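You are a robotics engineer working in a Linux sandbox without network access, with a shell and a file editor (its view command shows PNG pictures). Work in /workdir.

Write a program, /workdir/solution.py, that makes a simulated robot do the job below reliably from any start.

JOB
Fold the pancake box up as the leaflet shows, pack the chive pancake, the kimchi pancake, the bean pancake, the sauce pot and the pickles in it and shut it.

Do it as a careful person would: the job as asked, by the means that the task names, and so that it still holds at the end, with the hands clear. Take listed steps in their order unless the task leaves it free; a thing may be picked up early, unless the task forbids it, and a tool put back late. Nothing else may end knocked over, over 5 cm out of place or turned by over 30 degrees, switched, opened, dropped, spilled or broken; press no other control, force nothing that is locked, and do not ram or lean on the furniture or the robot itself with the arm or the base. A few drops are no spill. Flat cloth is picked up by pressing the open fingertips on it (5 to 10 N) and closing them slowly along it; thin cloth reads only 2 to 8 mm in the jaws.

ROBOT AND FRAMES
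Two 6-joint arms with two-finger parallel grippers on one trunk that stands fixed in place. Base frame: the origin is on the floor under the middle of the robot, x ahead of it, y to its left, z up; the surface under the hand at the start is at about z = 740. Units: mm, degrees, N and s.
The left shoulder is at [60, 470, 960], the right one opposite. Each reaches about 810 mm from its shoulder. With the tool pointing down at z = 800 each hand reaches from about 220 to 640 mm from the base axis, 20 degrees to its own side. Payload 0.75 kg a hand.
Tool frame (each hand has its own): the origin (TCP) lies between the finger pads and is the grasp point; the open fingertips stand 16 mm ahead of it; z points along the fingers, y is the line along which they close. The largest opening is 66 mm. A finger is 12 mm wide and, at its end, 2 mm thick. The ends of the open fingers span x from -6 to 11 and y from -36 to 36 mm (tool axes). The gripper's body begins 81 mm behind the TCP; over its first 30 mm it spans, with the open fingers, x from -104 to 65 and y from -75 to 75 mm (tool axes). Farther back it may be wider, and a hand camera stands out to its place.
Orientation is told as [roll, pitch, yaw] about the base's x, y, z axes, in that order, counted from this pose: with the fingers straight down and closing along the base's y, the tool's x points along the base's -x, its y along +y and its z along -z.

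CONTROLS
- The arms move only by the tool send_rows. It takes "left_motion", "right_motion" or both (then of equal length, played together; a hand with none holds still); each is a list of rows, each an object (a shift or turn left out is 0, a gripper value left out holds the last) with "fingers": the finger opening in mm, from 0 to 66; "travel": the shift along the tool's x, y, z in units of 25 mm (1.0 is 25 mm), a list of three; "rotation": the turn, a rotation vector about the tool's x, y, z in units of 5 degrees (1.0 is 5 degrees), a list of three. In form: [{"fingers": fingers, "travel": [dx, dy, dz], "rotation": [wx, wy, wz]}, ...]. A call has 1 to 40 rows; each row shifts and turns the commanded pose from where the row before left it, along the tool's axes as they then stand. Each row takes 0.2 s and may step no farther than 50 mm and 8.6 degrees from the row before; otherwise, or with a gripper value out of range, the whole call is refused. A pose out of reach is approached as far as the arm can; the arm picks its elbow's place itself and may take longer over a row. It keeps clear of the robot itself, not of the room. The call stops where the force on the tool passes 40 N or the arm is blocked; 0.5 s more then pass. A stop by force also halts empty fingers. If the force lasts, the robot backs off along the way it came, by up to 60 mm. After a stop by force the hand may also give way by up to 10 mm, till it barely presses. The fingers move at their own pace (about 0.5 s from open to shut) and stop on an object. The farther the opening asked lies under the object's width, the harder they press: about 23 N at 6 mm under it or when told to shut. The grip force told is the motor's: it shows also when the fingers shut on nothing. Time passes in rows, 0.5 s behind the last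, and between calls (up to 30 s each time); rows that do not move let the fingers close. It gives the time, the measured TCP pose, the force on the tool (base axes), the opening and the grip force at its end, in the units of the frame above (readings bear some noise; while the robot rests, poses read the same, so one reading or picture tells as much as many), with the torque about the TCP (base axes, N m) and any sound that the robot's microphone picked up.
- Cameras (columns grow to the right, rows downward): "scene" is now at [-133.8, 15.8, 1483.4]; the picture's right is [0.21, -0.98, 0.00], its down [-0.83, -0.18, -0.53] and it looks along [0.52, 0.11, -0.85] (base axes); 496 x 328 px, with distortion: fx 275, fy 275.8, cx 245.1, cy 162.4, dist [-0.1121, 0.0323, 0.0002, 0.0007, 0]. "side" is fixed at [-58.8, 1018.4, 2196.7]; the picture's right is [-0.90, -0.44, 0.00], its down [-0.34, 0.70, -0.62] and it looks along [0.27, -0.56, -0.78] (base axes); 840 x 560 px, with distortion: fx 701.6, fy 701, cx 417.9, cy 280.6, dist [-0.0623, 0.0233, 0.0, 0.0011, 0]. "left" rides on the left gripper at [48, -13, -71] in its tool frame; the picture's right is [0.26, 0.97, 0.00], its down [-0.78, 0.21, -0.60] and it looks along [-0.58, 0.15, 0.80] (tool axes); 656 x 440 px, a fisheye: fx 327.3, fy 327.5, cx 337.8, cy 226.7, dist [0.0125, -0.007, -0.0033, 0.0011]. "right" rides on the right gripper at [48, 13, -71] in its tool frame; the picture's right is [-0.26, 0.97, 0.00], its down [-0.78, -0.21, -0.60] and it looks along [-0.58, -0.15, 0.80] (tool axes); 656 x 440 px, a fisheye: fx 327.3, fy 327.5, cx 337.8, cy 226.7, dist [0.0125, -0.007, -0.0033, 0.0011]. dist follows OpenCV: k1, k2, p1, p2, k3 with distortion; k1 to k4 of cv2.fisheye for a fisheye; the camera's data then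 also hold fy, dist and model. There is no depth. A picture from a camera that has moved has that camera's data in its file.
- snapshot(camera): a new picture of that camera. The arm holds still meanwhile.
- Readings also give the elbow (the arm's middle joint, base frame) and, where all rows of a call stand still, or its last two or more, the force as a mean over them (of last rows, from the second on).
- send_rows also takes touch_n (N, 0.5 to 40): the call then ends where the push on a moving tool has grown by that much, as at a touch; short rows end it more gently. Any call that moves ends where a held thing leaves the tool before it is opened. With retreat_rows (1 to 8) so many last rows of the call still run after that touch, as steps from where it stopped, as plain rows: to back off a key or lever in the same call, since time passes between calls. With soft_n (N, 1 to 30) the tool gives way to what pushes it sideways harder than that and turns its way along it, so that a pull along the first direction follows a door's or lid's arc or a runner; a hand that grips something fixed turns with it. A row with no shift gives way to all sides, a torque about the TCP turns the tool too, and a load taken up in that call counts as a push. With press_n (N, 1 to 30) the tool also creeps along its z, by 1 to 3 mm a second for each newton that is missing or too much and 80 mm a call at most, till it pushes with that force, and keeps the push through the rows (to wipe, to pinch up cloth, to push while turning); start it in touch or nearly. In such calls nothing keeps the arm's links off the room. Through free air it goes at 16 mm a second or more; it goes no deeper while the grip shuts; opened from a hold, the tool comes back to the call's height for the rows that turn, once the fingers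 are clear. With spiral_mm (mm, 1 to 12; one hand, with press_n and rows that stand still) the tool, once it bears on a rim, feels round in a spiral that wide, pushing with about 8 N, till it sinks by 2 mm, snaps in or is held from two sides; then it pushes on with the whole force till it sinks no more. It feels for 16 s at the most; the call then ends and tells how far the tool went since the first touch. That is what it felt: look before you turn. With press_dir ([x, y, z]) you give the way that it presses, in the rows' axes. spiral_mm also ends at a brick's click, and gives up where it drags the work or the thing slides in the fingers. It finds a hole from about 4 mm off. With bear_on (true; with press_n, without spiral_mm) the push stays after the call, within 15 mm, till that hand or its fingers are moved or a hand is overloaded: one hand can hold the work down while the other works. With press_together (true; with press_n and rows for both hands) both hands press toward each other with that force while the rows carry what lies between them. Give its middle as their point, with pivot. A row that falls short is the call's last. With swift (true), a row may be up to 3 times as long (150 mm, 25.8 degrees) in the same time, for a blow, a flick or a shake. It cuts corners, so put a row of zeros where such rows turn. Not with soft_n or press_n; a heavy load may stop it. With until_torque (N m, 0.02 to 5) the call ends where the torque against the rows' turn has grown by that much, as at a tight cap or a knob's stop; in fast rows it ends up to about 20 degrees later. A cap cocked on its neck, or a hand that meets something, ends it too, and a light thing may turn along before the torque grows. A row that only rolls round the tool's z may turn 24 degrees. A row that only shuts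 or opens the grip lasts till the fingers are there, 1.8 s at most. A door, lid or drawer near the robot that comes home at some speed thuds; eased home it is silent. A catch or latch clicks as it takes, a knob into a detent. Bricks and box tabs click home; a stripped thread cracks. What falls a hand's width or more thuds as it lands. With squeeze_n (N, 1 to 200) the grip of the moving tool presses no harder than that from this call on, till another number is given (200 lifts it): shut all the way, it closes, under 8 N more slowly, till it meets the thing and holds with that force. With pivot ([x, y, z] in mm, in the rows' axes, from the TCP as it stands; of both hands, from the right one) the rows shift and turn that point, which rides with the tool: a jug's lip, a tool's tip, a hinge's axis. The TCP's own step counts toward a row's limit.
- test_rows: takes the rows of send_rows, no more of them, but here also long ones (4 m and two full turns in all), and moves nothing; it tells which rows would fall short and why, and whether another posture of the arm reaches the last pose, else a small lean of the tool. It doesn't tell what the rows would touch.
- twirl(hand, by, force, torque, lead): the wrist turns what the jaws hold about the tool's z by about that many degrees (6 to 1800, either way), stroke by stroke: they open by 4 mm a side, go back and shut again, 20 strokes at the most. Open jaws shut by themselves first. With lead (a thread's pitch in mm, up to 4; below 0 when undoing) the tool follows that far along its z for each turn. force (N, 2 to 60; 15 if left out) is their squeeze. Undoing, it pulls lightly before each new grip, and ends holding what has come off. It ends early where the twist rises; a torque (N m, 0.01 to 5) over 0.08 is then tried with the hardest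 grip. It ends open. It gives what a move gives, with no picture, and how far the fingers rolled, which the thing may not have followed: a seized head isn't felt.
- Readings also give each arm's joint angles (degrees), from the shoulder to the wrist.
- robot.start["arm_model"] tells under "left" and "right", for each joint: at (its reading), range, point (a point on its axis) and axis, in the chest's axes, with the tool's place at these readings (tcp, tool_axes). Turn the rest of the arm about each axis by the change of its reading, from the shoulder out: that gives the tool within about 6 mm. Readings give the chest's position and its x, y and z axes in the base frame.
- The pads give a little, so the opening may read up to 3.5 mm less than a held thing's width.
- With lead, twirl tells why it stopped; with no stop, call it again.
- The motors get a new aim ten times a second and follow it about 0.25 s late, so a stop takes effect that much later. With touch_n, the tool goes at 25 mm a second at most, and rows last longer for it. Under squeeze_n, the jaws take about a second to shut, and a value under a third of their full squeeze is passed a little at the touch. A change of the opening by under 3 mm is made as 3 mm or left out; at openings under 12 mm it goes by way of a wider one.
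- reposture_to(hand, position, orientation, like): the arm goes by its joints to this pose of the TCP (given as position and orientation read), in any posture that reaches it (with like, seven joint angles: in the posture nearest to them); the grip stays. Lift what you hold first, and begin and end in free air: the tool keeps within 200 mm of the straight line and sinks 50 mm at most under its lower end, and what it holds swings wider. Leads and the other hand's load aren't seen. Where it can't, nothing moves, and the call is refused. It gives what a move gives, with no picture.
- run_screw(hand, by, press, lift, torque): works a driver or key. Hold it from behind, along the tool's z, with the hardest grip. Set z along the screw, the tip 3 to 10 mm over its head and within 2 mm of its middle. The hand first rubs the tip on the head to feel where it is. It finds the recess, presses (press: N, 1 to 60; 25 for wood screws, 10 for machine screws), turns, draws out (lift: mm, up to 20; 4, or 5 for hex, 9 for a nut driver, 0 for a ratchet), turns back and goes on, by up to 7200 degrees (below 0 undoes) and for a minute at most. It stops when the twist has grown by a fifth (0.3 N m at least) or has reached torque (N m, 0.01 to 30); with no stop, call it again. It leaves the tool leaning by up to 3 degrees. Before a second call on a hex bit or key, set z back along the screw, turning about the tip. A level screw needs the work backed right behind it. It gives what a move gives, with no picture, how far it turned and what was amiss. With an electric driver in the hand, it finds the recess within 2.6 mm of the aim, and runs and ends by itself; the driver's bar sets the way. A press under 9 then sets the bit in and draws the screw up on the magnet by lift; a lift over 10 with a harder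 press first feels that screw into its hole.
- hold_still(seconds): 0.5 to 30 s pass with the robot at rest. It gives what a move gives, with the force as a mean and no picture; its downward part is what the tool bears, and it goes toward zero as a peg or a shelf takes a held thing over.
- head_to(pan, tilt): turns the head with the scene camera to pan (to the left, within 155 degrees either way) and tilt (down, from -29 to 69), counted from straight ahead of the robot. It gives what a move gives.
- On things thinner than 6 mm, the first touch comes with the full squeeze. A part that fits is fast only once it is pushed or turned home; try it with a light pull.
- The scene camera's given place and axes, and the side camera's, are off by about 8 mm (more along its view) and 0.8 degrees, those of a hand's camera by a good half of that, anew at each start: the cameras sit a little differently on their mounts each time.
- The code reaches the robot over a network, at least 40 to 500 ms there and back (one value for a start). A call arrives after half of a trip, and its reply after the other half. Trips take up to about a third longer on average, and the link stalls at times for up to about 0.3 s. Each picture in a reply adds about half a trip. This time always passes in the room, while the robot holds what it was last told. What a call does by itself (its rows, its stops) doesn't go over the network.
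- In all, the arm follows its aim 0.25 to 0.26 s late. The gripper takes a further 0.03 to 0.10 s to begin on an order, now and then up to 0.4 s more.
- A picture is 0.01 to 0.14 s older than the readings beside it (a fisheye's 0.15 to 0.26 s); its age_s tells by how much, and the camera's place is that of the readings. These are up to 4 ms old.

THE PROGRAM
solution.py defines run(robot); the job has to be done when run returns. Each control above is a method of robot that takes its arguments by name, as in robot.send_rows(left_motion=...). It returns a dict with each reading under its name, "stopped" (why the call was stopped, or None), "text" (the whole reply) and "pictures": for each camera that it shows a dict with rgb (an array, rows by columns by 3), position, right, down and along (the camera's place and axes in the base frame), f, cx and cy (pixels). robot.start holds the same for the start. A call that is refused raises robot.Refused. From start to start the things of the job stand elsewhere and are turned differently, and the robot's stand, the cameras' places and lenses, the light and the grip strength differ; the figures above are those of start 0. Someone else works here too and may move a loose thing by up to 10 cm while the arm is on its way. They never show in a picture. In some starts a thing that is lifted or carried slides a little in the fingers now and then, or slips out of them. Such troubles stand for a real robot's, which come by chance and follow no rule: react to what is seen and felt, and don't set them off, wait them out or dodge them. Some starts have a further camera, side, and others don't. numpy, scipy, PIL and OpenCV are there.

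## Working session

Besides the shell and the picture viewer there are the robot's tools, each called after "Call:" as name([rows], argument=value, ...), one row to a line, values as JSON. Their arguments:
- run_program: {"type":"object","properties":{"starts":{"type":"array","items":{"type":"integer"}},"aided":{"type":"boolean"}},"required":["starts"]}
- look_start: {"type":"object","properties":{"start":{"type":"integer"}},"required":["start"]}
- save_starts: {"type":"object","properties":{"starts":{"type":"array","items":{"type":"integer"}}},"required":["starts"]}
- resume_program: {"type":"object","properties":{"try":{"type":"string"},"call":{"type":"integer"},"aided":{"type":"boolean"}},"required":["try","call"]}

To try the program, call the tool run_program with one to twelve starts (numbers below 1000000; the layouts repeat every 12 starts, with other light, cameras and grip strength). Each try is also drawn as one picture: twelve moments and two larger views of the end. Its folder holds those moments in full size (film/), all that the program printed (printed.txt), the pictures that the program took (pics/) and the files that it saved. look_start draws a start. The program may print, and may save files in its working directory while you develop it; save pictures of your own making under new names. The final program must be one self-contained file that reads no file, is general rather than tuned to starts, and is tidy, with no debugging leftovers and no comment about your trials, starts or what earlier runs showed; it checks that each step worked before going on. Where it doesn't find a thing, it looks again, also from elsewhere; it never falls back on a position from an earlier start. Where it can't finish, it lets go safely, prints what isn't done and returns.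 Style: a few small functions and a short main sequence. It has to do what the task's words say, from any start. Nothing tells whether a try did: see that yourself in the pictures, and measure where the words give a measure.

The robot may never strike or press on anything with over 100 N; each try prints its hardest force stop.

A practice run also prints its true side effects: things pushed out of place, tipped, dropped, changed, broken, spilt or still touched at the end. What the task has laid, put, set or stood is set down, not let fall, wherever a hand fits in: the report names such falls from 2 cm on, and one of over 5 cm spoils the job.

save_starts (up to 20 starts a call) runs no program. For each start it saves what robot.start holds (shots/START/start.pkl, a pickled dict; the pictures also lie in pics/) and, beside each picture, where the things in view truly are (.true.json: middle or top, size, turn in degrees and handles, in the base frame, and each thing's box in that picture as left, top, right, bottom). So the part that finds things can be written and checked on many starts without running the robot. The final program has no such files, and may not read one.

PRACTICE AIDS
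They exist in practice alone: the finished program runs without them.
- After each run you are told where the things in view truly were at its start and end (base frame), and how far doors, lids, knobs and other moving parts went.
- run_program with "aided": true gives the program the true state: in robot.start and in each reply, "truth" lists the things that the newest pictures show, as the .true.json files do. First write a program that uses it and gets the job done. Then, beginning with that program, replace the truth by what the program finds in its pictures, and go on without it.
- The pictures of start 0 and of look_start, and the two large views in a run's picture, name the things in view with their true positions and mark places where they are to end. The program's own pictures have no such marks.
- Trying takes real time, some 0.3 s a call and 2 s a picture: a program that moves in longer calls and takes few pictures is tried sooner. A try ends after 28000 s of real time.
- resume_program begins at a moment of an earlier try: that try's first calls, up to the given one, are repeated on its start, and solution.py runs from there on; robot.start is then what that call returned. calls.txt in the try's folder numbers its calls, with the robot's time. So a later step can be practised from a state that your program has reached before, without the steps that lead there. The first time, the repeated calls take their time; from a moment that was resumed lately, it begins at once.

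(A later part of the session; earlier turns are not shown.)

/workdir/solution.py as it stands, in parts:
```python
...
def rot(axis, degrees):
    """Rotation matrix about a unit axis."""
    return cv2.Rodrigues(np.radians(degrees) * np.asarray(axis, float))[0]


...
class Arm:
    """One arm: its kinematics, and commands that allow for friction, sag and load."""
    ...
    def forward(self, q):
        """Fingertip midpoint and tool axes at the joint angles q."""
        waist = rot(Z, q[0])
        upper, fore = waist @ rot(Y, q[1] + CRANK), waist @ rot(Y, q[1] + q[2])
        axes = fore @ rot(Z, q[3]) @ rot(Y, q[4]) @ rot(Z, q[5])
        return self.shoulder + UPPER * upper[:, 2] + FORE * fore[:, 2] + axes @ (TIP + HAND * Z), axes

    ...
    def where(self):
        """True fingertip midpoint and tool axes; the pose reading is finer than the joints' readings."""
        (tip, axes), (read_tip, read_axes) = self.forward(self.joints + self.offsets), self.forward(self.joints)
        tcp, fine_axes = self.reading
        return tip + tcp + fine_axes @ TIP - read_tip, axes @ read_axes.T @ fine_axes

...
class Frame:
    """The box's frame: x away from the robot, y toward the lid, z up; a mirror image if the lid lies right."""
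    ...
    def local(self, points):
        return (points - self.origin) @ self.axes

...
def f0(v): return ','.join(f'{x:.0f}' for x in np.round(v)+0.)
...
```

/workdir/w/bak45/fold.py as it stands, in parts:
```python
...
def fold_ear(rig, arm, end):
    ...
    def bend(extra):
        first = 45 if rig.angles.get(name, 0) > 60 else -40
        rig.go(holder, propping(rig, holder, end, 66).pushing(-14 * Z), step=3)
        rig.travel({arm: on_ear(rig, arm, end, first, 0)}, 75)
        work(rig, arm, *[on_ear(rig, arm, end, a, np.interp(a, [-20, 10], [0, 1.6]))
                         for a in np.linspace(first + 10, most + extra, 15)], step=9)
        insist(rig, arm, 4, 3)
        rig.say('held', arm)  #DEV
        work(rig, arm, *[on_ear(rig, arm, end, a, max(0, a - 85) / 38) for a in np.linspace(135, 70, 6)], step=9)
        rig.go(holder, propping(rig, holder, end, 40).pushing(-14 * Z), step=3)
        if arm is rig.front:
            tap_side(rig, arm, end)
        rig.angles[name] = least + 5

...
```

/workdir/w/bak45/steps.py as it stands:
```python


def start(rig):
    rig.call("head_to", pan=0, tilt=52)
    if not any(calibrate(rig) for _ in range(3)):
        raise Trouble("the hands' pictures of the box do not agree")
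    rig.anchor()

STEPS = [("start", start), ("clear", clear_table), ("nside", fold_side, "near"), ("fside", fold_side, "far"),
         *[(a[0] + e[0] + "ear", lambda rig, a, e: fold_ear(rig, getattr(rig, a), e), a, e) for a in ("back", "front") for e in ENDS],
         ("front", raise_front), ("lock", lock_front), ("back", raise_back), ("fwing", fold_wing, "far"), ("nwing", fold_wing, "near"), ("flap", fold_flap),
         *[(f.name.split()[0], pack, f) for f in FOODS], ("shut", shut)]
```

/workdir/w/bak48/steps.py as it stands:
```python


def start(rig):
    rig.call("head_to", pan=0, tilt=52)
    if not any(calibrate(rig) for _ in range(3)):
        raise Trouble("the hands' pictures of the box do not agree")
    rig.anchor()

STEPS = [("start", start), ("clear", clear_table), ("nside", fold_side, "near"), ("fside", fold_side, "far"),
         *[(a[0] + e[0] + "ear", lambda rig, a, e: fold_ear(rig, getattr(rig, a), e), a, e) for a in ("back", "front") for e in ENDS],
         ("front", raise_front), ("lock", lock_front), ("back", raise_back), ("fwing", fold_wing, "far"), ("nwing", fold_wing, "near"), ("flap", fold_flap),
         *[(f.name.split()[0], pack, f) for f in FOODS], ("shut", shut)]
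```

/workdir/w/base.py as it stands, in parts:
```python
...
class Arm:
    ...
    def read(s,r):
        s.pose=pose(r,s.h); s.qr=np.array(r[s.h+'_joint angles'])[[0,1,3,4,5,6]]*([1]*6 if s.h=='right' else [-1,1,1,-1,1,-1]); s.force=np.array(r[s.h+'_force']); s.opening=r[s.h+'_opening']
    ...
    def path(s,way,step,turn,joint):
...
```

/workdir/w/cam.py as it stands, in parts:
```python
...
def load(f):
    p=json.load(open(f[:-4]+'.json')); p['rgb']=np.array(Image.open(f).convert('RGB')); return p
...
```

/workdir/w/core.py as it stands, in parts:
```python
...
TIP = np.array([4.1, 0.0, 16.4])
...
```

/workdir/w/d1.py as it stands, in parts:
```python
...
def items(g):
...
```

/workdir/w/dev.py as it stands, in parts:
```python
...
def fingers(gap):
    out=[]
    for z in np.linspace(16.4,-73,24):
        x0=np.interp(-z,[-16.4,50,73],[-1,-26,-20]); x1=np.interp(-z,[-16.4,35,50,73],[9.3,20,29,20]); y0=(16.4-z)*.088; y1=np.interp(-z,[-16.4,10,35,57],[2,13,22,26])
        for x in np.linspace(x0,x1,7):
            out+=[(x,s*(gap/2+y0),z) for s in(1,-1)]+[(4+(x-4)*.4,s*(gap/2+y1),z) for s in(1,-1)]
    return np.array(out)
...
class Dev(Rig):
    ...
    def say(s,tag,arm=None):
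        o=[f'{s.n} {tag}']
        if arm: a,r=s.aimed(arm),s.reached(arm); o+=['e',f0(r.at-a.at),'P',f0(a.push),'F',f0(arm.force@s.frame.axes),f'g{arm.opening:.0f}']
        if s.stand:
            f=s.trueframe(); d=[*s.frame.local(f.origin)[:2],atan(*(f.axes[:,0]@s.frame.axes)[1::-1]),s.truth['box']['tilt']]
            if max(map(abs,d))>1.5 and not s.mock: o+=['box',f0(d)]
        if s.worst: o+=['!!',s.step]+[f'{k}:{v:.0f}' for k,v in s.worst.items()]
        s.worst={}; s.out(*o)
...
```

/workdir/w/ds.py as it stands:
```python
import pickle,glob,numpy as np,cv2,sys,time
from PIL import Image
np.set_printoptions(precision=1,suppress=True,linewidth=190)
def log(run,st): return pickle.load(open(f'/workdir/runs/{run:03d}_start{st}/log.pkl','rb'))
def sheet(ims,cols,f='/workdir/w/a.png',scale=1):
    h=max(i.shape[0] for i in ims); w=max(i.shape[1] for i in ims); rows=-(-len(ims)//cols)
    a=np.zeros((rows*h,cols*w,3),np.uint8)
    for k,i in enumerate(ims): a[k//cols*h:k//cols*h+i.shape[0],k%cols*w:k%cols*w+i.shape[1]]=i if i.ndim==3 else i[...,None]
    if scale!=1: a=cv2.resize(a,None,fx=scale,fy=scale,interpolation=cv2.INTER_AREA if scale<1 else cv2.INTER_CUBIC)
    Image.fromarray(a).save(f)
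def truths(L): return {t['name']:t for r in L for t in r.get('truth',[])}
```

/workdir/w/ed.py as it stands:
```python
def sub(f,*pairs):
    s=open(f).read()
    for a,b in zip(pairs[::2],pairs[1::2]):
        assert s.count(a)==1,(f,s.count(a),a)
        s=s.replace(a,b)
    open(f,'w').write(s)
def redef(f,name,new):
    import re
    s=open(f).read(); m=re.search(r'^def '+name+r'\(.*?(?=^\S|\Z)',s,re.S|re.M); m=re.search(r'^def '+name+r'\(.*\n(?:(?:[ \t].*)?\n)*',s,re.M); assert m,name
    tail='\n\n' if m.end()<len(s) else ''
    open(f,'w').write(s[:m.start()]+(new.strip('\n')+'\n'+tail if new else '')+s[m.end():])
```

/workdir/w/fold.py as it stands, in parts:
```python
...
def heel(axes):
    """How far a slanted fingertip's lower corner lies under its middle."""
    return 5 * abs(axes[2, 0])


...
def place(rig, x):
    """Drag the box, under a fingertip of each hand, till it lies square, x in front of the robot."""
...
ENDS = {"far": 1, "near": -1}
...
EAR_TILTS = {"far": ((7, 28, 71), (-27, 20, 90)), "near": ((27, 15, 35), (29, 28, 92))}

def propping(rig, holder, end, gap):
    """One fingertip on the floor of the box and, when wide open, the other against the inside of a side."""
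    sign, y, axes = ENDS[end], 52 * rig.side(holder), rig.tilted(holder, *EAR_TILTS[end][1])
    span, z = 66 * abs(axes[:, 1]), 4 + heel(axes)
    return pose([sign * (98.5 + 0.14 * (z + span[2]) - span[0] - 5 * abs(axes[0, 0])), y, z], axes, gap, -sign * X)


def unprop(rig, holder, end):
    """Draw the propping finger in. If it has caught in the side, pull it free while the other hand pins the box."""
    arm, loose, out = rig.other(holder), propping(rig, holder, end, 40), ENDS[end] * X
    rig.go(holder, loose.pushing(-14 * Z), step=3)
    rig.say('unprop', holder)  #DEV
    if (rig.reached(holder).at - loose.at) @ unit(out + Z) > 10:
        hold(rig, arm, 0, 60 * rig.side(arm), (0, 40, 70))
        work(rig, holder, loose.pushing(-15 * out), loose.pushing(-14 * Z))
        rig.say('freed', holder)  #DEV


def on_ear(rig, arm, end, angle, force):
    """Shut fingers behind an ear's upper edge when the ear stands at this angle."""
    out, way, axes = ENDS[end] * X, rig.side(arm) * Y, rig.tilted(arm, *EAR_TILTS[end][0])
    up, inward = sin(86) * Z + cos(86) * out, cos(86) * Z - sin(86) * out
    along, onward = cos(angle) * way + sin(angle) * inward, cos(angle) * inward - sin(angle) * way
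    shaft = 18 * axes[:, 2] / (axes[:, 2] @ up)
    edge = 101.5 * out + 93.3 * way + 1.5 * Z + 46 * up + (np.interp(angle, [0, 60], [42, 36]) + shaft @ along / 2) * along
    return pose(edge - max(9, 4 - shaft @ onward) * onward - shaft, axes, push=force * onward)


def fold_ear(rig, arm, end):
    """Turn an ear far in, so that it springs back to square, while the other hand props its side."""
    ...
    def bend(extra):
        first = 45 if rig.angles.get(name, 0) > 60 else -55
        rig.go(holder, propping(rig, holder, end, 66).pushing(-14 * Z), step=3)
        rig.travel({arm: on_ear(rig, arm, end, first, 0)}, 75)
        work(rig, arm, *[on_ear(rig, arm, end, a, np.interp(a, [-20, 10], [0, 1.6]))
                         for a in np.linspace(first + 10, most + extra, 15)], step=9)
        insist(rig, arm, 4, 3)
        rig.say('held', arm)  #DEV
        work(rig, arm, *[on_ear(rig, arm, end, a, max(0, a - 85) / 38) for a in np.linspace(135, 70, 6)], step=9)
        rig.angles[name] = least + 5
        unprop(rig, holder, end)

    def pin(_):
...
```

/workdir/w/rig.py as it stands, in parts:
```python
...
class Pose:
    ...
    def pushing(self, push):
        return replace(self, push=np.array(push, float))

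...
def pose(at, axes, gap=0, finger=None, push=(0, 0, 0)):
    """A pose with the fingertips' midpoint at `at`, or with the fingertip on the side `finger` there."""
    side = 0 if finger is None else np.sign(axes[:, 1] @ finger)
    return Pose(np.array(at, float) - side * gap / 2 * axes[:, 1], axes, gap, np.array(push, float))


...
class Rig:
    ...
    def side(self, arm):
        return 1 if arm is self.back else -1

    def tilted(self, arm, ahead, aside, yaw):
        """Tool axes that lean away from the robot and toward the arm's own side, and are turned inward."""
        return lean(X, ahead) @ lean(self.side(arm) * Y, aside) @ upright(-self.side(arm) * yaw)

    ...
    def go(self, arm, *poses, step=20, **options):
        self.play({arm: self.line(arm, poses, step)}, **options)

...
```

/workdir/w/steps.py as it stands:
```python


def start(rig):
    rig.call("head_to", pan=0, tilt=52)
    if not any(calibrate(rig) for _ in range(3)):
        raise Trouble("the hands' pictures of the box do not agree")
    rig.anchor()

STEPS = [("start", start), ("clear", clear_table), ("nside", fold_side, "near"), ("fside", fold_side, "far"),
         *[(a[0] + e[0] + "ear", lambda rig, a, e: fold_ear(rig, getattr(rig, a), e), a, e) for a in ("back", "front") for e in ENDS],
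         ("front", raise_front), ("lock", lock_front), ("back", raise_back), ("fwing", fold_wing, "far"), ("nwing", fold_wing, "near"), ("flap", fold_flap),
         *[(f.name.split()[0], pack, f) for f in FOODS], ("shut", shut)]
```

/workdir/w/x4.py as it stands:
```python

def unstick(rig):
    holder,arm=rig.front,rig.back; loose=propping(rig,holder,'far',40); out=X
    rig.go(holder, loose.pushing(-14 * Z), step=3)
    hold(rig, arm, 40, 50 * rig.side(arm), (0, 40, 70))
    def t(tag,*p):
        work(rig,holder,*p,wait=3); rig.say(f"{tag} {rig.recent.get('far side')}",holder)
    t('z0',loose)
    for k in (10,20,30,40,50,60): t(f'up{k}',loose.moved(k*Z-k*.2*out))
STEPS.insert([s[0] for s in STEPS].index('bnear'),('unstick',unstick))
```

Call:
resume_program(try="053_start142", call=254, aided=true)

```text
start 142: the program ran to its end; ended at 554 s after 11 calls; force stops 1, the hardest at 41 N; side effects: jeon box right side is still touched; jeon box right back ear is still touched; picture: runs/057_start142/film.png
truly, at the start (base frame, mm): pancake box middle [453.0, -8.0, 741.0], turned 16.0 degrees; chive pancake middle [312.0, 405.0, 748.0], turned -102.0 degrees; pancake box inside top [452.0, -6.0, 743.0], turned 16.0 degrees; kimchi pancake middle [444.0, 514.0, 748.0], turned 45.0 degrees; bean pancake middle [661.0, 292.0, 748.0], turned -160.0 degrees; sauce pot middle [323.0, -331.0, 752.0], turned 71.0 degrees; pickles middle [537.0, -418.0, 752.0], turned 75.0 degrees; pancake box left front ear middle [365.0, -160.0, 741.0], turned to -0.0 degrees (shut 90.0, open 0.0); pancake box left lid wing middle [276.0, 191.0, 741.0], turned to 0.0 degrees (shut 90.0, open 0.0); pancake box left back ear middle [299.0, 74.0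, 741.0], turned to 0.0 degrees (shut 90.0, open 0.0); pancake box left side middle [332.0, -42.0, 741.0], turned to 0.0 degrees (shut 90.0, open 0.0); pancake box lid middle [389.0, 220.0, 741.0], turned to 0.0 degrees (shut 90.0, open 0.0); pancake box back wall middle [420.0, 108.0, 741.0], turned to -0.0 degrees (shut 90.0, open 0.0); pancake box front wall middle [485.0, -124.0, 741.0], turned to -0.0 degrees (shut 90.0, open 0.0); pancake box wall top middle [493.0, -150.0, 741.0], turned to -0.0 degrees (shut 90.0, open 0.0); pancake box inner wall middle [500.0, -176.0, 741.0], turned to 0.0 degrees (shut 90.0, open 0.0)
truly, at the end (base frame, mm): pancake box middle [376.0, -1.0, 775.0], turned -13.0 degrees; chive pancake middle [330.0, 582.0, 748.0], turned 21.0 degrees; pancake box inside top [376.0, 1.0, 776.0], turned -13.0 degrees; kimchi pancake middle [459.0, 534.0, 748.0], turned 10.0 degrees; bean pancake middle [661.0, 292.0, 748.0], turned -160.0 degrees; sauce pot middle [323.0, -331.0, 752.0], turned 71.0 degrees; pickles middle [537.0, -418.0, 752.0], turned 75.0 degrees; pancake box right back ear middle [471.0, 72.0, 819.0], turned to 94.4 degrees (shut 90.0, open 0.0); pancake box right side middle [476.0, -23.0, 818.0], turned to 71.4 degrees (shut 90.0, open 0.0); pancake box right front ear middle [467.0, -141.0, 819.0], turned to -37.1 degrees (shut 90.0, open 0.0); pancake box back wall middle [404.0, 117.0, 772.0], turned to 0.1 degrees (shut 90.0, open 0.0); pancake box front wall middle [348.0, -118.0, 778.0], turned to 0.1 degrees (shut 90.0, open 0.0); pancake box wall top middle [342.0, -145.0, 779.0], turned to -0.0 degrees (shut 90.0, open 0.0); pancake box inner wall middle [336.0, -171.0, 780.0], turned to -0.0 degrees (shut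 90.0, open 0.0); pancake box left back ear middle [287.0, 139.0, 773.0], turned to -33.0 degrees (shut 90.0, open 0.0); pancake box lid middle [430.0, 229.0, 769.0], turned to 0.2 degrees (shut 90.0, open 0.0)
truly, parts that move: pancake box left front ear turns from 90 (shut) to 0 (open) degrees: -0 at the start, -33 to -0 on the way, -33 at the end; pancake box left lid wing turns from 90 (shut) to 0 (open) degrees: 0 at the start, 0 to 0 on the way, 0 at the end; pancake box left back ear turns from 90 (shut) to 0 (open) degrees: 0 at the start, -33.1 to 0 on the way, -33 at the end; pancake box left side turns from 90 (shut) to 0 (open) degrees: 0 at the start, 0 to 90.7 on the way, 90.6 at the end; pancake box lid turns from 90 (shut) to 0 (open) degrees: 0 at the start, 0 to 0.2 on the way, 0.2 at the end; pancake box back wall turns from 90 (shut) to 0 (open) degrees: -0 at the start, -0.2 to 0.1 on the way, 0.1 at the end; pancake box front wall turns from 90 (shut) to 0 (open) degrees: -0 at the start, -0 to 0.1 on the way, 0.1 at the end; pancake box wall top turns from 90 (shut) to 0 (open) degrees: -0 at the start, -0 to -0 on the way, -0 at the end
unstick TROUBLE stopped in row 4 (left hand): the force on the tool passed its limit at 41 N (the readings are from after the stop); the commanded pose is now the measured one
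```

```bash
cd /workdir/w && cat ../runs/057_start142/notes.txt | cut -c1-150
```

```text
  STOP 261 stopped in row 4 (left hand): the force on the tool passed its limit at 41 N (the readings
261 TROUBLE stopped in row 4 (left hand): the force on the tool passed its limit at 41 N (the readings are from after the stop); the commanded pose is
```

```bash
cd /workdir/w && sed -i 's/hold(rig, arm, 40, 50 \* rig.side(arm), (0, 40, 70))/hold(rig, arm, 0, 50 * rig.side(arm), (0, 42, 70))/' x4.py; python3 mk.py steps.py+x4.py resume=053_start142:bfear until=unstick
```

```text
resume 053_start142 call 254
```

Call:
resume_program(try="053_start142", call=254, aided=true)

```text
start 142: the program ran to its end; ended at 570 s after 18 calls; force stops 1, the hardest at 40 N; side effects: jeon box right side is still touched; picture: runs/058_start142/film.png
truly, at the start (base frame, mm): pancake box middle [453.0, -8.0, 741.0], turned 16.0 degrees; chive pancake middle [312.0, 405.0, 748.0], turned -102.0 degrees; pancake box inside top [452.0, -6.0, 743.0], turned 16.0 degrees; kimchi pancake middle [444.0, 514.0, 748.0], turned 45.0 degrees; bean pancake middle [661.0, 292.0, 748.0], turned -160.0 degrees; sauce pot middle [323.0, -331.0, 752.0], turned 71.0 degrees; pickles middle [537.0, -418.0, 752.0], turned 75.0 degrees; pancake box left front ear middle [365.0, -160.0, 741.0], turned to -0.0 degrees (shut 90.0, open 0.0); pancake box left lid wing middle [276.0, 191.0, 741.0], turned to 0.0 degrees (shut 90.0, open 0.0); pancake box left back ear middle [299.0, 74.0, 741.0], turned to 0.0 degrees (shut 90.0, open 0.0); pancake box left side middle [332.0, -42.0, 741.0], turned to 0.0 degrees (shut 90.0, open 0.0); pancake box lid middle [389.0, 220.0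, 741.0], turned to 0.0 degrees (shut 90.0, open 0.0); pancake box back wall middle [420.0, 108.0, 741.0], turned to -0.0 degrees (shut 90.0, open 0.0); pancake box front wall middle [485.0, -124.0, 741.0], turned to -0.0 degrees (shut 90.0, open 0.0); pancake box wall top middle [493.0, -150.0, 741.0], turned to -0.0 degrees (shut 90.0, open 0.0); pancake box inner wall middle [500.0, -176.0, 741.0], turned to 0.0 degrees (shut 90.0, open 0.0)
truly, at the end (base frame, mm): pancake box middle [359.0, -19.0, 784.0], turned -9.0 degrees; chive pancake middle [330.0, 582.0, 748.0], turned 21.0 degrees; pancake box inside top [359.0, -17.0, 786.0], turned -9.0 degrees; kimchi pancake middle [459.0, 534.0, 748.0], turned 10.0 degrees; bean pancake middle [661.0, 292.0, 748.0], turned -160.0 degrees; sauce pot middle [323.0, -331.0, 752.0], turned 71.0 degrees; pickles middle [537.0, -418.0, 752.0], turned 75.0 degrees; pancake box back wall middle [380.0, 100.0, 777.0], turned to 0.3 degrees (shut 90.0, open 0.0); pancake box right side middle [462.0, -34.0, 828.0], turned to 67.3 degrees (shut 90.0, open 0.0); pancake box right back ear middle [452.0, 58.0, 827.0], turned to 98.3 degrees (shut 90.0, open 0.0); pancake box right front ear middle [459.0, -152.0, 832.0], turned to -37.1 degrees (shut 90.0, open 0.0); pancake box front wall middle [338.0, -137.0, 792.0], turned to 0.0 degrees (shut 90.0, open 0.0); pancake box wall top middle [333.0, -164.0, 794.0], turned to -0.0 degrees (shut 90.0, open 0.0); pancake box left back ear middle [263.0, 116.0, 778.0], turned to -33.0 degrees (shut 90.0, open 0.0); pancake box lid middle [400.0, 214.0, 771.0], turned to 0.8 degrees (shut 90.0, open 0.0); pancake box inner wall middle [329.0, -191.0, 796.0], turned to -0.0 degrees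 (shut 90.0, open 0.0)
truly, parts that move: pancake box left front ear turns from 90 (shut) to 0 (open) degrees: -0 at the start, -33 to -0 on the way, -33 at the end; pancake box left lid wing turns from 90 (shut) to 0 (open) degrees: 0 at the start, 0 to 0 on the way, 0 at the end; pancake box left back ear turns from 90 (shut) to 0 (open) degrees: 0 at the start, -33.1 to 0 on the way, -33 at the end; pancake box left side turns from 90 (shut) to 0 (open) degrees: 0 at the start, 0 to 90.7 on the way, 90.6 at the end; pancake box lid turns from 90 (shut) to 0 (open) degrees: 0 at the start, 0 to 0.8 on the way, 0.8 at the end; pancake box back wall turns from 90 (shut) to 0 (open) degrees: -0 at the start, -0 to 3.5 on the way, 0.3 at the end; pancake box front wall turns from 90 (shut) to 0 (open) degrees: -0 at the start, -0 to -0 on the way, 0 at the end; pancake box wall top turns from 90 (shut) to 0 (open) degrees: -0 at the start, -0 to -0 on the way, -0 at the end
unstick TROUBLE stopped in row 6 (right hand): the force on the tool passed its limit at 40 N (the readings are from after the stop); the commanded pose is now the measured one
```

```bash
cd /workdir/w && cat ../runs/058_start142/notes.txt | cut -c1-150
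```

```text
262 z0 91.2 e 8,-4,10 P 0,0,0 F 3,1,0 g40 box -13,-8,2,0
263 up10 91.2 e 9,-5,0 P 0,0,0 F 7,6,-9 g40 box -14,-9,2,0
264 up20 89.6 e 6,-10,-8 P 0,0,0 F 10,7,-11 g40 box -17,-11,0,1
265 up30 88.2 e 4,-14,-13 P 0,0,0 F 11,7,-16 g40 box -21,-13,-2,2
266 up40 87.5 e 5,-16,-22 P 0,0,0 F 13,11,-19 g40 box -23,-14,-2,3
267 up50 86.5 e 4,-18,-30 P 0,0,0 F 17,15,-22 g41 box -24,-14,-3,3
  STOP 268 stopped in row 6 (right hand): the force on the tool passed its limit at 40 N (the reading
268 TROUBLE stopped in row 6 (right hand): the force on the tool passed its limit at 40 N (the readings are from after the stop); the commanded pose i
```

```bash
cd /workdir/w && export OMP_NUM_THREADS=1 && python3 - <<'E'
from ed import *
s=open('fold.py').read(); a=s.index('def unprop'); b=s.index('def on_ear'); open('fold.py','w').write(s[:a]+s[b:])
sub('fold.py','''        rig.angles[name] = least + 5
        unprop(rig, holder, end)
''','''        rig.go(holder, propping(rig, holder, end, 40).pushing(-14 * Z), step=3)
        rig.say('unprop', holder)  #DEV
        rig.angles[name] = least + 5
''')
redef('fold.py','propping','''def propping(rig, holder, end, gap):
    """One fingertip on the floor of the box and, when wide open, the other finger's back against a side's upper edge."""
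    out, axes = ENDS[end] * X, rig.tilted(holder, *EAR_TILTS[end][1])
    foot, across = np.array([0, 52 * rig.side(holder), 4 + heel(axes)]), axes[:, 1] * np.sign(axes[:, 1] @ out)
    tip, back = foot + 68 * across, 0.41 * across - axes[:, 2]
    touch = tip + back * (49.7 - tip[2]) / back[2]
    return pose(foot + (105 - touch @ out) * out, axes, gap, -out)
''')
E
cat > x5.py <<'E'

def probe(rig):
    place(rig,395); rig.angles.update({'far side':90,'near side':90}); out=rig.out; low=rig.low
    for end,T in (('far',[(-27,20,90),(-12,20,90),(-12,28,90),(-12,34,90)]),('near',[(29,28,92),(12,28,90),(12,35,90),(12,40,90)])):
      for tilt in T:
        EAR_TILTS[end]=EAR_TILTS[end][0],tilt; W={}
        rig.out=lambda *a:0; rig.low=lambda k,v,lim:W.update({k:min(v,W.get(k,1e9))}) if v<lim+15 else 0
        for a in ('back','front'):
            rig.angles.pop(f'{end} {a} ear',0); fold_ear(rig,getattr(rig,a),end)
        print(end,tilt,{k:round(v) for k,v in W.items()})
STEPS=[STEPS[0],('probe',probe)]
E
python3 mk.py steps.py+x5.py dry=0 | tail -8
```

```text
far (-27, 20, 90) {'Fsing': 15, 'Bq2': 10, 'Breach': 26, 'Bleaf': 24, 'Bsing': 15, 'Fq2': 10, 'Freach': 26, 'Fleaf': 24}
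far (-12, 20, 90) {'Bsing': 15, 'Bq2': 10, 'Breach': 26, 'Bleaf': 24, 'Fq2': 10, 'Freach': 26, 'Fleaf': 24}
far (-12, 28, 90) {'Bq2': 10, 'Breach': 26, 'Bleaf': 24, 'Fq2': 10, 'Freach': 26, 'Fleaf': 24}
far (-12, 34, 90) {'Bq2': 10, 'Breach': 26, 'Bleaf': 24, 'Fq2': 10, 'Freach': 26, 'Fleaf': 24}
near (29, 28, 92) {'Fcard': 7, 'Bplat': 59, 'hands': 31, 'Bcard': 12, 'Fplat': 59}
near (12, 28, 90) {'Bcard': 12, 'Bplat': 59, 'hands': 18, 'Fplat': 59}
near (12, 35, 90) {'Bplat': 59, 'hands': 38, 'Fplat': 59}
near (12, 40, 90) {'Bplat': 59, 'Fplat': 59}Traceback (most recent call last):
  File "/workdir/w/mk.py", line 36, in <module>
    for i in eval('np.r_['+a['dry']+']'): print('--- start',i); S.run(Mock(i))
                                                                ~~~~~^^^^^^^^^
  File "/workdir/solution.py", line 1776, in run
    g.step=name; f(g,*args); g.mark(name)
                             ~~~~~~^^^^^^
  File "/workdir/solution.py", line 1767, in mark
    s.say(f'== {name} t={s.t:.0f}'); pickle.dump((s.n,{**s.__getstate__(),'arms':[a.__dict__ for a in s.arms],'frame':s.frame.__dict__,'foods':{f.name:v for f,v in s.foods.items()},'packed':[f.name for f in s.packed]}),open(f'ck_{name}.pkl','wb'))
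                                     ~~~~~~~~~~~^^^^^^^^^^^^^^^^^^^^^^^^^^^^^^^^^^^^^^^^^^^^^^^^^^^^^^^^^^^^^^^^^^^^^^^^^^^^^^^^^^^^^^^^^^^^^^^^^^^^^^^^^^^^^^^^^^^^^^^^^^^^^^^^^^^^^^^^^^^^^^^^^^^^^^^^^^^^^^^^^^^^^^^^^^^^^^^^^^^^^^^^^^^^^^^^^^^^^^^
AttributeError: Can't get local object 'probe.<locals>.<lambda>'
```

```bash
cd /workdir/w && export OMP_NUM_THREADS=1 && python3 - <<'E'
from ed import *
sub('fold.py','(-27, 20, 90)','(-12, 24, 90)','(29, 28, 92)','(12, 35, 90)')
E
python3 mk.py steps.py resume=053_start142:fside until=fnear
```

```text
resume 053_start142 call 227
```

Call:
resume_program(try="053_start142", call=227, aided=true)

```text
start 142: the program ran to its end; ended at 730 s after 107 calls; force stops 1, the hardest at 40 N; side effects: jeon box is still touched; picture: runs/059_start142/film.png
truly, at the start (base frame, mm): pancake box middle [453.0, -8.0, 741.0], turned 16.0 degrees; chive pancake middle [312.0, 405.0, 748.0], turned -102.0 degrees; pancake box inside top [452.0, -6.0, 743.0], turned 16.0 degrees; kimchi pancake middle [444.0, 514.0, 748.0], turned 45.0 degrees; bean pancake middle [661.0, 292.0, 748.0], turned -160.0 degrees; sauce pot middle [323.0, -331.0, 752.0], turned 71.0 degrees; pickles middle [537.0, -418.0, 752.0], turned 75.0 degrees; pancake box left front ear middle [365.0, -160.0, 741.0], turned to -0.0 degrees (shut 90.0, open 0.0); pancake box left lid wing middle [276.0, 191.0, 741.0], turned to 0.0 degrees (shut 90.0, open 0.0); pancake box left back ear middle [299.0, 74.0, 741.0], turned to 0.0 degrees (shut 90.0, open 0.0); pancake box left side middle [332.0, -42.0, 741.0], turned to 0.0 degrees (shut 90.0, open 0.0); pancake box lid middle [389.0, 220.0, 741.0], turned to 0.0 degrees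 (shut 90.0, open 0.0); pancake box back wall middle [420.0, 108.0, 741.0], turned to -0.0 degrees (shut 90.0, open 0.0); pancake box front wall middle [485.0, -124.0, 741.0], turned to -0.0 degrees (shut 90.0, open 0.0); pancake box wall top middle [493.0, -150.0, 741.0], turned to -0.0 degrees (shut 90.0, open 0.0); pancake box inner wall middle [500.0, -176.0, 741.0], turned to 0.0 degrees (shut 90.0, open 0.0)
truly, at the end (base frame, mm): pancake box middle [366.0, 56.0, 741.0], turned -1.0 degrees; chive pancake middle [330.0, 582.0, 748.0], turned 21.0 degrees; pancake box inside top [366.0, 58.0, 743.0], turned -1.0 degrees; kimchi pancake middle [459.0, 534.0, 748.0], turned 10.0 degrees; bean pancake middle [661.0, 292.0, 748.0], turned -160.0 degrees; sauce pot middle [323.0, -331.0, 752.0], turned 71.0 degrees; pickles middle [537.0, -418.0, 752.0], turned 75.0 degrees; pancake box left back ear middle [291.0, 155.0, 768.0], turned to 80.7 degrees (shut 90.0, open 0.0); pancake box left side middle [263.0, 58.0, 766.0], turned to 85.1 degrees (shut 90.0, open 0.0); pancake box back wall middle [368.0, 177.0, 742.0], turned to 0.1 degrees (shut 90.0, open 0.0); pancake box right back ear middle [447.0, 145.0, 770.0], turned to 96.7 degrees (shut 90.0, open 0.0); pancake box left front ear middle [289.0, -42.0, 768.0], turned to 76.7 degrees (shut 90.0, open 0.0); pancake box right side middle [472.0, 55.0, 765.0], turned to 79.8 degrees (shut 90.0, open 0.0); pancake box front wall middle [364.0, -64.0, 742.0], turned to 0.0 degrees (shut 90.0, open 0.0); pancake box wall top middle [363.0, -92.0, 742.0], turned to 0.0 degrees (shut 90.0, open 0.0); pancake box right front ear middle [441.0, -38.0, 770.0], turned to 89.3 degrees (shut 90.0, open 0.0)
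truly, parts that move: pancake box left front ear turns from 90 (shut) to 0 (open) degrees: -0 at the start, -63 to 132.2 on the way, 76.7 at the end; pancake box left lid wing turns from 90 (shut) to 0 (open) degrees: 0 at the start, 0 to 0.1 on the way, 0.1 at the end; pancake box left back ear turns from 90 (shut) to 0 (open) degrees: 0 at the start, -62.9 to 158.1 on the way, 80.7 at the end; pancake box left side turns from 90 (shut) to 0 (open) degrees: 0 at the start, 0 to 156 on the way, 85.1 at the end; pancake box lid turns from 90 (shut) to 0 (open) degrees: 0 at the start, 0 to 0 on the way, -0 at the end; pancake box back wall turns from 90 (shut) to 0 (open) degrees: -0 at the start, -0 to 0.1 on the way, 0.1 at the end; pancake box front wall turns from 90 (shut) to 0 (open) degrees: -0 at the start, -0 to 0.1 on the way, 0 at the end; pancake box wall top turns from 90 (shut) to 0 (open) degrees: -0 at the start, -0 to -0 on the way, 0 at the end
```

```bash
cd /workdir/w && cat ../runs/059_start142/notes.txt | grep -v -E "place|drag" | cut -c1-110; cat lg.py
```

```text
237 look[286] near front ear=-23/-33 far front ear=-22/-40 far back ear=-22/-37
244 look[154] near front ear=-23/-33 far front ear=-22/-40 far back ear=-23/-37
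249 held e 3,1,2 P 1,-1,0 F -9,7,3 g0
251 unprop e 1,-1,-1 P 0,0,-14 F 9,7,7 g39 box 2,1,0,0
254 look[162] near front ear=-23/-33 far front ear=-22/-36 far back ear=99/97
254 == bfear t=532
263 look[163] near front ear=-23/-33 far front ear=-22/-36
268 held e -2,-1,0 P -1,-1,0 F -4,5,3 g0 box -3,-3,-2,0
270 unprop e -6,-3,-1 P 0,0,-14 F -9,-9,22 g38 box -6,-3,-2,0
273 look[172] near back ear=92/91 far front ear=-22/-36
273 == bnear t=579
282 look[141] far front ear=-22/-36
287 held e 4,2,3 P 1,1,0 F -7,-7,2 g0 box -2,1,0,0
289 unprop e -1,2,-1 P 0,0,-14 F 8,-8,7 g39 box -1,4,0,0
292 look[151] far front ear=92/90
292 == ffear t=628
301 look[135] near back ear=92/84
309 held e 7,-5,0 P -3,2,0 F 0,-11,6 g0 box 0,29,2,0
311 unprop e 6,9,-1 P 0,0,-14 F -8,12,24 g38 box -4,23,1,0
314 look[125] near front ear=55/54 near back ear=92/81
319 held e -2,5,0 P -1,1,0 F -5,-8,2 g0 box -11,16,0,0
321 unprop e -3,3,-1 P 0,0,-14 F -10,10,24 g38 box -14,15,0,0
324 look[117] near front ear=70/69 near back ear=92/81
329 held e -3,5,1 P -1,1,0 F -5,-8,2 g0 box -8,14,-1,0
331 unprop e -3,3,-1 P 0,0,-14 F -11,10,24 g38 box -12,15,-1,0
334 look[115] near front ear=78/77 near back ear=92/81
334 == fnear t=730
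from ds import *
# lg.py run start from to : truth angles per call
L=log(int(sys.argv[1]),int(sys.argv[2]))
for r in L:
    if int(sys.argv[3])<=r['n']<=int(sys.argv[4]): print(r['n'],r.get('t'),*[f"{t['name'][12:].replace(' ','')}={t['now']:.0f}" for t in r.get('truth',[]) if 'now' in t and (len(sys.argv)<6 or any(k in t['name'] for k in sys.argv[5].split(',')))])
```

```bash
cd /workdir/w; grep STOP ../runs/059_start142/notes.txt | cut -c1-150; python3 - <<'E'
from ds import *
for run,st in((59,142),(53,141),(53,143)):
  L=log(run,st); print(run,st)
  for step in('bfear','bnear','ffear','fnear'):
    o=[]
    for r in L:
      if r['step']==step and 'left_position' in r:
        T={t['name'][12:]:t['now'] for t in r['truth'] if 'now' in t}
        o.append(f"{T.get('right side',0):.0f}/{T.get('left side',0):.0f}")
    print(' ',step,*[x for i,x in enumerate(o) if i==0 or x!=o[i-1]])
E
grep -E "held|look" ../runs/053_start143/notes.txt | sed -n 12,34p | cut -c1-90
```

```text
59 142
  bfear 94/91 0/0 94/91 0/0 94/91 82/91 82/0 82/91
  bnear 82/91 0/0 82/91 82/80 0/80 82/80
  ffear 82/80 0/0 82/80 80/80
  fnear 80/0 0/0 0/80 80/80 80/86 80/82 80/80 0/92 0/91 80/91 0/88 80/88 0/88 0/86 0/85 80/85
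53 141
  bfear 90/94 0/0 90/94 0/0 90/94 90/83 90/82 0/82 90/82
  bnear 90/82 0/0 90/82 79/82 79/0 79/82
  ffear 79/82 79/0 79/82 79/83 79/81
  fnear 0/81 0/0 79/0 79/81 81/0 80/0 80/81
53 143
  bfear 92/93 0/0 92/93 0/0 92/93 92/84 92/82 0/82 92/82
  bnear 92/82 0/0 92/82 82/83 82/0 82/83
  ffear 82/83 0/0 82/83 82/80 82/79
  fnear 0/79 0/0 82/0 82/79 78/79 80/79 81/0 81/79
187 held e 0,0,-3 P -7,0,-13 F 10,-6,13 g31 box 2,1,0,0
191 look[135] near back ear=-23/-38 far side=93/93 far front ear=-22/-39 far back ear=-22/
201 look[243] near front ear=-22/-38 near back ear=-24/-38 far front ear=-22/-39 far back 
205 look[138] near front ear=-22/-38 near back ear=-24/-38 far front ear=-22/-39 far back 
210 held e 4,4,1 P 1,-1,0 F -10,7,3 g0
215 look[144] near front ear=-22/-38 near back ear=-24/-38 far front ear=-22/-38 far back 
224 look[138] near front ear=-22/-38 near back ear=-24/-38 far front ear=-22/-38
229 held e -3,2,-1 P -1,-1,0 F -5,6,3 g0 box 1,-3,-1,0
234 look[157] near front ear=-22/-36 near back ear=95/93 far front ear=-22/-38
242 look[119] near front ear=-23/-36 far front ear=-22/-38
247 held e 3,-2,2 P 1,1,0 F -9,-7,2 g0
252 look[128] far front ear=87/85
261 look[121] near front ear=-23/-36
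266 held e -2,0,1 P -1,1,0 F -5,-7,1 g0 box 0,2,1,0
271 look[131] near front ear=82/80
279 look[138] 
293 look[147] front=47/46 box 2,0,0,0
326 look[105] far back ear=90/96 front=86/89
335 look[114] far back ear=90/96
351 look[123] far back ear=90/96 back=28
365 look[110] far back ear=90/96 far wing=69
  STOP 373 stopped in row 25 (right hand): the held thing left the tool; the commanded pos
380 look[109] far back ear=90/96 far wing=93 box -2,-2,0,0
```

```bash
cd /workdir/w && cat > lz.py <<'E'
# lz.py run start ck from to : both hands' error, force and the true box pose per call
import sys; sys.path.insert(0,'/workdir/w')
from ds import *
import importlib.util
run,st,ck,a,b=sys.argv[1:6]; d=f'/workdir/runs/{int(run):03d}_start{st}'; H=sys.argv[6].split(',') if len(sys.argv)>6 else []
sp=importlib.util.spec_from_file_location('S',d+'/solution.py'); S=importlib.util.module_from_spec(sp); sys.modules['S']=S; sp.loader.exec_module(S)
L=log(int(run),int(st)); C=pickle.load(open(f'{d}/ck_{ck}.pkl','rb'))[1]
F=S.Frame([400,0],S.Y); F.__dict__.update(C['frame']); stand=C['stand']; f0=S.f0
for r in L:
    if int(a)<=r['n']<=int(b) and 'left_position' in r:
        o=[r['n']]
        for w,i in(('B',int(F.sense<0)),('F',int(F.sense>0))):
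            arm=S.Arm(('left','right')[i],r); arm.offsets=C['arms'][i]['offsets']; tip,ax=arm.where(); at,aa=arm.forward(r['aim'][i])
            o+=[w,f0(F.local(tip)),'e',f0((tip-at)@F.axes),'F',f0(arm.force@F.axes),f'g{arm.opening:.0f}','|']
        t=[x for x in r['truth'] if x['name']=='pancake box']
        if t: o+=['box',f0([*F.local(stand[0]+S.rot(S.Z,stand[2])@(np.array(t[0]['centre'])-stand[1])*[1,1,0])[:2],t[0]['yaw'],t[0]['tilt']])]
        print(*o,*[f"{x['now']:.0f}" for h in H for x in r['truth'] if x['name'][12:]==h])
E
python3 lz.py 59 142 ffear 298 312 "left side,left front ear"; echo;  python3 lz.py 59 142 bfear 261 270 "left side,left back ear"; echo; python3 lz.py 53 139 ffear 1 700 | wc -l; grep -E "== f|held" ../runs/053_start139/notes.txt | cut -c1-60
```

```text
298 B -53,52,20 e -2,0,-1 F -2,2,-1 g40 | F -38,-134,170 e -3,1,0 F -4,-4,0 g66 | box 0,1,-1,0 80 -28
299 B -50,52,21 e 1,0,0 F -2,1,-3 g40 | F -38,-134,170 e -3,1,0 F -5,-4,0 g66 | box 0,1,-1,0 80 -28
300 B -47,54,10 e 4,2,-1 F 0,1,19 g38 | F -38,-134,170 e -3,1,0 F -5,-5,0 g66 | box -2,2,-1,0 86 -28
302 B -59,59,12 e 7,6,-1 F 8,-4,7 g66 | F -38,-134,169 e -3,1,-1 F -5,-4,0 g66 | box -6,7,0,0 82 -28
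303 B -59,59,12 e 6,6,-1 F 6,-5,7 g66 | F -154,-99,76 e -1,3,1 F 1,1,2 g0 | box -6,7,0,0 82 -28
304 B -59,59,12 e 6,6,-1 F 7,-4,5 g66 | F -157,-97,30 e -3,5,3 F -2,-2,13 g0 | box -6,7,0,0 80 -28
305 B -54,67,13 e 11,14,-1 F 4,5,10 g66 | F -71,-77,31 e 10,-9,0 F -4,-15,6 g0 | box 0,26,2,0 92 94
306 B -55,67,13 e 11,14,-1 F 1,5,8 g66 | F -73,-74,31 e 8,-6,0 F -5,-14,6 g0 | box -2,29,1,0 92 94
307 B -55,67,13 e 11,15,-1 F -1,7,9 g66 | F -74,-73,32 e 7,-5,0 F -2,-13,5 g0 | box -2,30,1,0 92 94
308 B -55,67,13 e 11,15,-1 F -1,7,11 g66 | F -74,-72,32 e 7,-5,0 F -1,-12,5 g0 | box -2,30,1,0 92 94
309 B -55,67,13 e 11,15,-1 F -1,8,11 g66 | F -74,-72,31 e 7,-5,0 F 0,-11,6 g0 | box -2,30,1,0 92 94
310 B -56,66,13 e 10,13,-1 F 0,5,10 g66 | F -80,-106,31 e -1,4,-1 F 6,6,-3 g0 | box -3,29,0,0 91 54
311 B -47,62,10 e 6,9,-1 F -8,12,24 g38 | F -80,-107,31 e 0,3,0 F 7,7,-4 g0 | box -7,24,0,0 91 55
312 B -47,61,10 e 6,9,-1 F -9,11,23 g38 | F -81,-107,109 e -1,3,-1 F 0,1,-5 g0 | box -7,24,0,0 91 54

261 B -35,136,170 e 0,1,0 F 1,-1,-2 g66 | F -49,-51,22 e 1,1,1 F 0,-1,-4 g40 | box 0,1,0,0 91 -33
262 B -35,136,170 e 0,1,0 F 1,0,-2 g66 | F -51,-52,9 e 0,0,-1 F 0,0,15 g39 | box 0,1,0,0 91 -33
264 B -36,135,170 e -1,0,0 F 0,-1,-2 g66 | F -65,-55,12 e -1,-3,-1 F 6,6,5 g66 | box -2,-2,0,0 80 -32
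265 B -152,104,75 e -1,1,0 F 1,-3,2 g0 | F -65,-55,12 e -1,-3,-1 F 6,6,4 g66 | box -2,-2,0,0 80 -31
266 B -153,101,31 e -1,-2,5 F 0,0,13 g0 | F -65,-55,12 e -1,-3,-1 F 5,6,4 g66 | box -2,-2,0,0 80 -31
267 B -89,59,31 e -2,-1,0 F -3,4,1 g0 | F -66,-56,12 e -3,-4,-2 F 3,2,6 g66 | box -3,-3,-1,0 80 158
268 B -89,59,31 e -2,-1,0 F -4,5,3 g0 | F -66,-56,12 e -3,-4,-2 F 3,3,7 g66 | box -3,-3,-1,0 80 158
269 B -80,110,34 e -2,-1,2 F 4,-4,-4 g0 | F -66,-56,12 e -3,-4,-1 F 4,3,7 g66 | box -3,-3,-1,0 80 91
270 B -79,110,34 e -1,-1,3 F 4,-2,-3 g0 | F -57,-55,10 e -6,-3,-1 F -9,-9,22 g38 | box -6,-3,-1,0 80 91

557
  STOP 72 stopped in row 1 (left hand): the held thing left 
131 held e -1,-1,-2 P 5,0,-10 F -6,0,13 g31
179 held e 0,1,-4 P -6,0,-13 F 10,-5,14 g31
183 == fside t=393
205 held e 2,2,1 P 1,-1,0 F -8,6,2 g0 box -2,0,1,0
224 held e -3,-2,0 P -1,-1,0 F -3,5,3 g0
243 held e 5,-3,3 P 1,1,0 F -9,-6,2 g0
248 == ffear t=557
261 held e -1,0,0 P -1,1,0 F -5,-5,2 g0 box 0,3,1,0
266 == fnear t=602
300 == front t=684 box 2,-1,0,0
  STOP 375 stopped in row 18 (left hand): the held thing lef
  STOP 387 stopped in row 28 (left hand): the held thing lef
394 == fwing t=974
429 == flap t=1110
  STOP 511 stopped in row 8 (left hand): the held thing left
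  STOP 512 stopped in row 1 (left hand): the held thing left
```

```bash
cd /workdir/w && python3 lz.py 53 139 ffear 256 263 "left side,right side";  python3 lz.py 53 143 ffear 260 268 "left side,right side"; python3 lz.py 53 143 bfear 223 231 "left side,right side"; python3 lz.py 59 142 bnear 281 289 "left side,right side"
```

```text
257 B -71,53,21 e 3,0,-1 F 7,-8,7 g65 | F -35,-137,171 e 0,-2,1 F 0,0,-1 g66 | box 2,1,0,0 79 80
258 B -71,53,21 e 3,0,-1 F 6,-7,7 g65 | F -150,-105,76 e 1,-2,1 F 1,1,4 g0 | box 1,1,0,0 79 80
259 B -71,53,21 e 3,0,-1 F 8,-7,7 g65 | F -151,-104,29 e 0,-1,3 F -1,-2,9 g0 | box 1,1,0,0 79 80
260 B -73,54,21 e 1,2,-1 F 3,-4,6 g65 | F -80,-68,31 e -1,0,0 F -5,-6,1 g0 | box 0,3,0,0 80
261 B -73,54,21 e 1,2,-1 F 2,-2,7 g65 | F -80,-68,31 e -1,0,0 F -5,-5,2 g0 | box 0,3,0,0 80
262 B -73,54,21 e 1,1,-1 F 1,-1,7 g65 | F -77,-111,31 e 0,0,0 F 6,5,-3 g0 | box 0,3,0,0 80
263 B -65,55,15 e -3,3,0 F -9,9,22 g38 | F -77,-111,31 e 1,0,0 F 6,6,-3 g0 | box -4,4,0,0 80
260 B -62,53,15 e 1,0,0 F 1,0,18 g37 | F -35,-138,170 e 0,-3,0 F -4,-3,-3 g66 | box 2,-1,-179,0 79 82
262 B -73,54,22 e 0,1,0 F 7,-7,7 g64 | F -35,-137,170 e 0,-2,0 F -4,-3,-2 g66 | box 3,-1,-179,1 79 78
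263 B -73,54,22 e -1,1,0 F 6,-7,7 g64 | F -150,-104,75 e 0,0,0 F 1,2,3 g0 | box 3,-1,-179,1 79 78
264 B -72,54,22 e 0,2,0 F 6,-7,6 g64 | F -150,-102,32 e 0,1,6 F -1,-2,13 g0 | box 2,0,-179,0 79 80
265 B -73,56,22 e -1,3,0 F 2,-2,9 g65 | F -80,-68,32 e -2,0,1 F -5,-7,3 g0 | box 1,1,-180,0 81
266 B -73,56,22 e -1,3,0 F 3,-3,9 g65 | F -80,-68,32 e -2,0,1 F -5,-7,1 g0 | box 1,1,-180,0 81
267 B -74,56,22 e -1,3,0 F 2,-2,8 g65 | F -76,-111,31 e 0,0,0 F 7,6,-5 g0 | box 1,1,-180,0 81
268 B -64,56,15 e -3,4,0 F -7,8,21 g37 | F -76,-111,32 e 1,0,0 F 7,7,-4 g0 | box -2,2,-179,0 81
223 B -35,136,172 e 0,1,2 F 5,-5,-2 g66 | F -63,-53,15 e -1,-1,0 F -6,-4,20 g37 | box 1,-1,-179,0 82 92
225 B -35,136,172 e 0,1,2 F 6,-5,-2 g66 | F -73,-56,21 e 0,-1,-1 F 6,7,7 g63 | box 2,-2,-179,0 83 82
226 B -152,103,77 e -2,2,2 F 2,0,2 g0 | F -73,-56,21 e 0,-1,-1 F 7,8,7 g63 | box 2,-2,-179,0 83 82
227 B -154,103,32 e -3,1,6 F -3,4,14 g0 | F -73,-56,21 e 0,-1,-1 F 7,7,6 g63 | box 2,-2,-179,0 83 82
228 B -89,61,30 e -3,2,-1 F -6,6,3 g0 | F -74,-57,21 e -1,-2,-1 F 4,5,8 g64 | box 1,-4,-179,0 83 82
229 B -89,61,30 e -3,2,-1 F -5,6,3 g0 | F -74,-57,21 e -1,-2,-1 F 4,5,8 g64 | box 1,-4,-179,0 83 82
230 B -78,109,33 e -1,0,2 F 6,-6,-4 g0 | F -74,-57,21 e -1,-2,-1 F 4,5,8 g64 | box 1,-4,-179,0 82
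231 B -78,109,33 e -1,0,2 F 7,-7,-4 g0 | F -65,-57,15 e -3,-3,0 F -8,-7,21 g37 | box -1,-5,-179,0 82
281 B 53,51,9 e 1,-1,-1 F 1,-2,16 g40 | F -36,-133,170 e -1,2,0 F 1,1,-4 g66 | box 2,2,-1,0 80 82
283 B 62,53,11 e -4,-1,-1 F -4,4,19 g65 | F -36,-133,170 e -1,2,0 F 1,0,-4 g66 | box -2,3,-1,0 80 82
284 B 62,53,12 e -3,-1,-1 F -4,4,20 g65 | F 146,-98,75 e 0,3,0 F -10,-6,1 g0 | box -1,3,-1,0 80 82
285 B 62,53,12 e -3,-1,-1 F -2,1,19 g65 | F 147,-97,28 e 0,3,2 F -2,-1,2 g0 | box -1,3,-1,0 80 82
286 B 63,52,12 e -3,-2,-1 F -1,0,20 g66 | F 82,-60,34 e 4,2,3 F -8,-7,2 g0 | box -1,3,-1,0 80 80
287 B 63,52,12 e -3,-2,-1 F -1,1,19 g66 | F 82,-60,34 e 4,2,3 F -7,-7,2 g0 | box -1,3,-1,0 80 80
288 B 63,52,12 e -3,-2,-1 F -2,1,19 g65 | F 71,-105,31 e -3,2,0 F 8,5,-4 g0 | box -1,3,-1,0 80 80
289 B 52,56,9 e -1,2,-1 F 8,-8,7 g39 | F 71,-105,31 e -3,2,0 F 7,6,-4 g0 | box 1,6,-1,0 80 80
```

```bash
cd /workdir/w && export OMP_NUM_THREADS=1 && python3 - <<'E'
from ed import *
sub('fold.py','(-12, 24, 90)','(-12, 20, 90)','(12, 35, 90)','(15, 26, 90)','(105 - touch','(103.5 - touch')
sub('x5.py',"[(-27,20,90),(-12,20,90),(-12,28,90),(-12,34,90)]","[(-12,20,90)]","[(29,28,92),(12,28,90),(12,35,90),(12,40,90)]","[(29,28,92),(15,26,90),(15,28,90),(15,26,100),(15,26,80),(15,28,100),(18,27,92)]","STEPS=","    del rig.out,rig.low\nSTEPS=",
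"print(end,tilt,","p=propping(rig,rig.back,end,40); f=fingers(40)@p.axes.T+p.at-p.axes@TIP; print(end,tilt,round(f[f[:,2]<51,1].max()),")
E
python3 mk.py steps.py+x5.py dry=0 | tail -9
```

```text
far (-12, 20, 90) 87 {'Bq2': 10, 'Breach': 26, 'Bleaf': 24, 'Fq2': 10, 'Freach': 26, 'Fleaf': 24}
near (29, 28, 92) 106 {'Fcard': 7, 'Bplat': 59, 'hands': 32, 'Bcard': 11, 'Fplat': 59}
near (15, 26, 90) 99 {'Bcard': 11, 'Fcard': 24, 'Bplat': 59, 'hands': 13, 'Fplat': 59}
near (15, 28, 90) 105 {'Fcard': 24, 'Bplat': 59, 'hands': 19, 'Fplat': 59}
near (15, 26, 100) 98 {'Fcard': 25, 'Bplat': 59, 'hands': 20, 'Fplat': 59}
near (15, 26, 80) 100 {'Bplat': 59, 'hands': 16, 'Fplat': 59}
near (15, 28, 100) 104 {'Fcard': 24, 'Bplat': 59, 'hands': 25, 'Fplat': 59}
near (18, 27, 92) 104 {'Fcard': 20, 'Bplat': 59, 'hands': 18, 'Bcard': 25, 'Fplat': 59}
234 == probe t=940
```

```bash
cd /workdir/w && export OMP_NUM_THREADS=1 && python3 - <<'E'
from ed import *
sub('fold.py','(15, 26, 90)','(15, 26, 105)','[0, 52 * rig.side(holder), 4','[0, 52 * rig.side(holder) - 6, 4')
sub('x5.py',"[(29,28,92),(15,26,90),(15,28,90),(15,26,100),(15,26,80),(15,28,100),(18,27,92)]","[(15,26,105),(15,26,115),(15,26,70),(15,28,105)]")
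E
python3 mk.py steps.py+x5.py dry=0 | tail -6
```

```text
far (-12, 20, 90) 81 {'Bq2': 10, 'Breach': 26, 'Bleaf': 24, 'Fq2': 10, 'Freach': 26, 'Fleaf': 24}
near (15, 26, 105) 92 {'Bplat': 59, 'hands': 21, 'Fplat': 59}
near (15, 26, 115) 105 {'Bplat': 59, 'hands': 27, 'Fplat': 59}
near (15, 26, 70) 94 {'Bplat': 59, 'hands': 25, 'Fplat': 59}
near (15, 28, 105) 97 {'Bplat': 59, 'hands': 27, 'Fplat': 59}
150 == probe t=614
```

```bash
cd /workdir/w && export OMP_NUM_THREADS=1 && python3 - <<'E'
from ed import *
sub('fold.py','(15, 26, 105)','(15, 27, 98)')
E
python3 mk.py steps.py resume=053_start142:fside
```

```text
resume 053_start142 call 227
```

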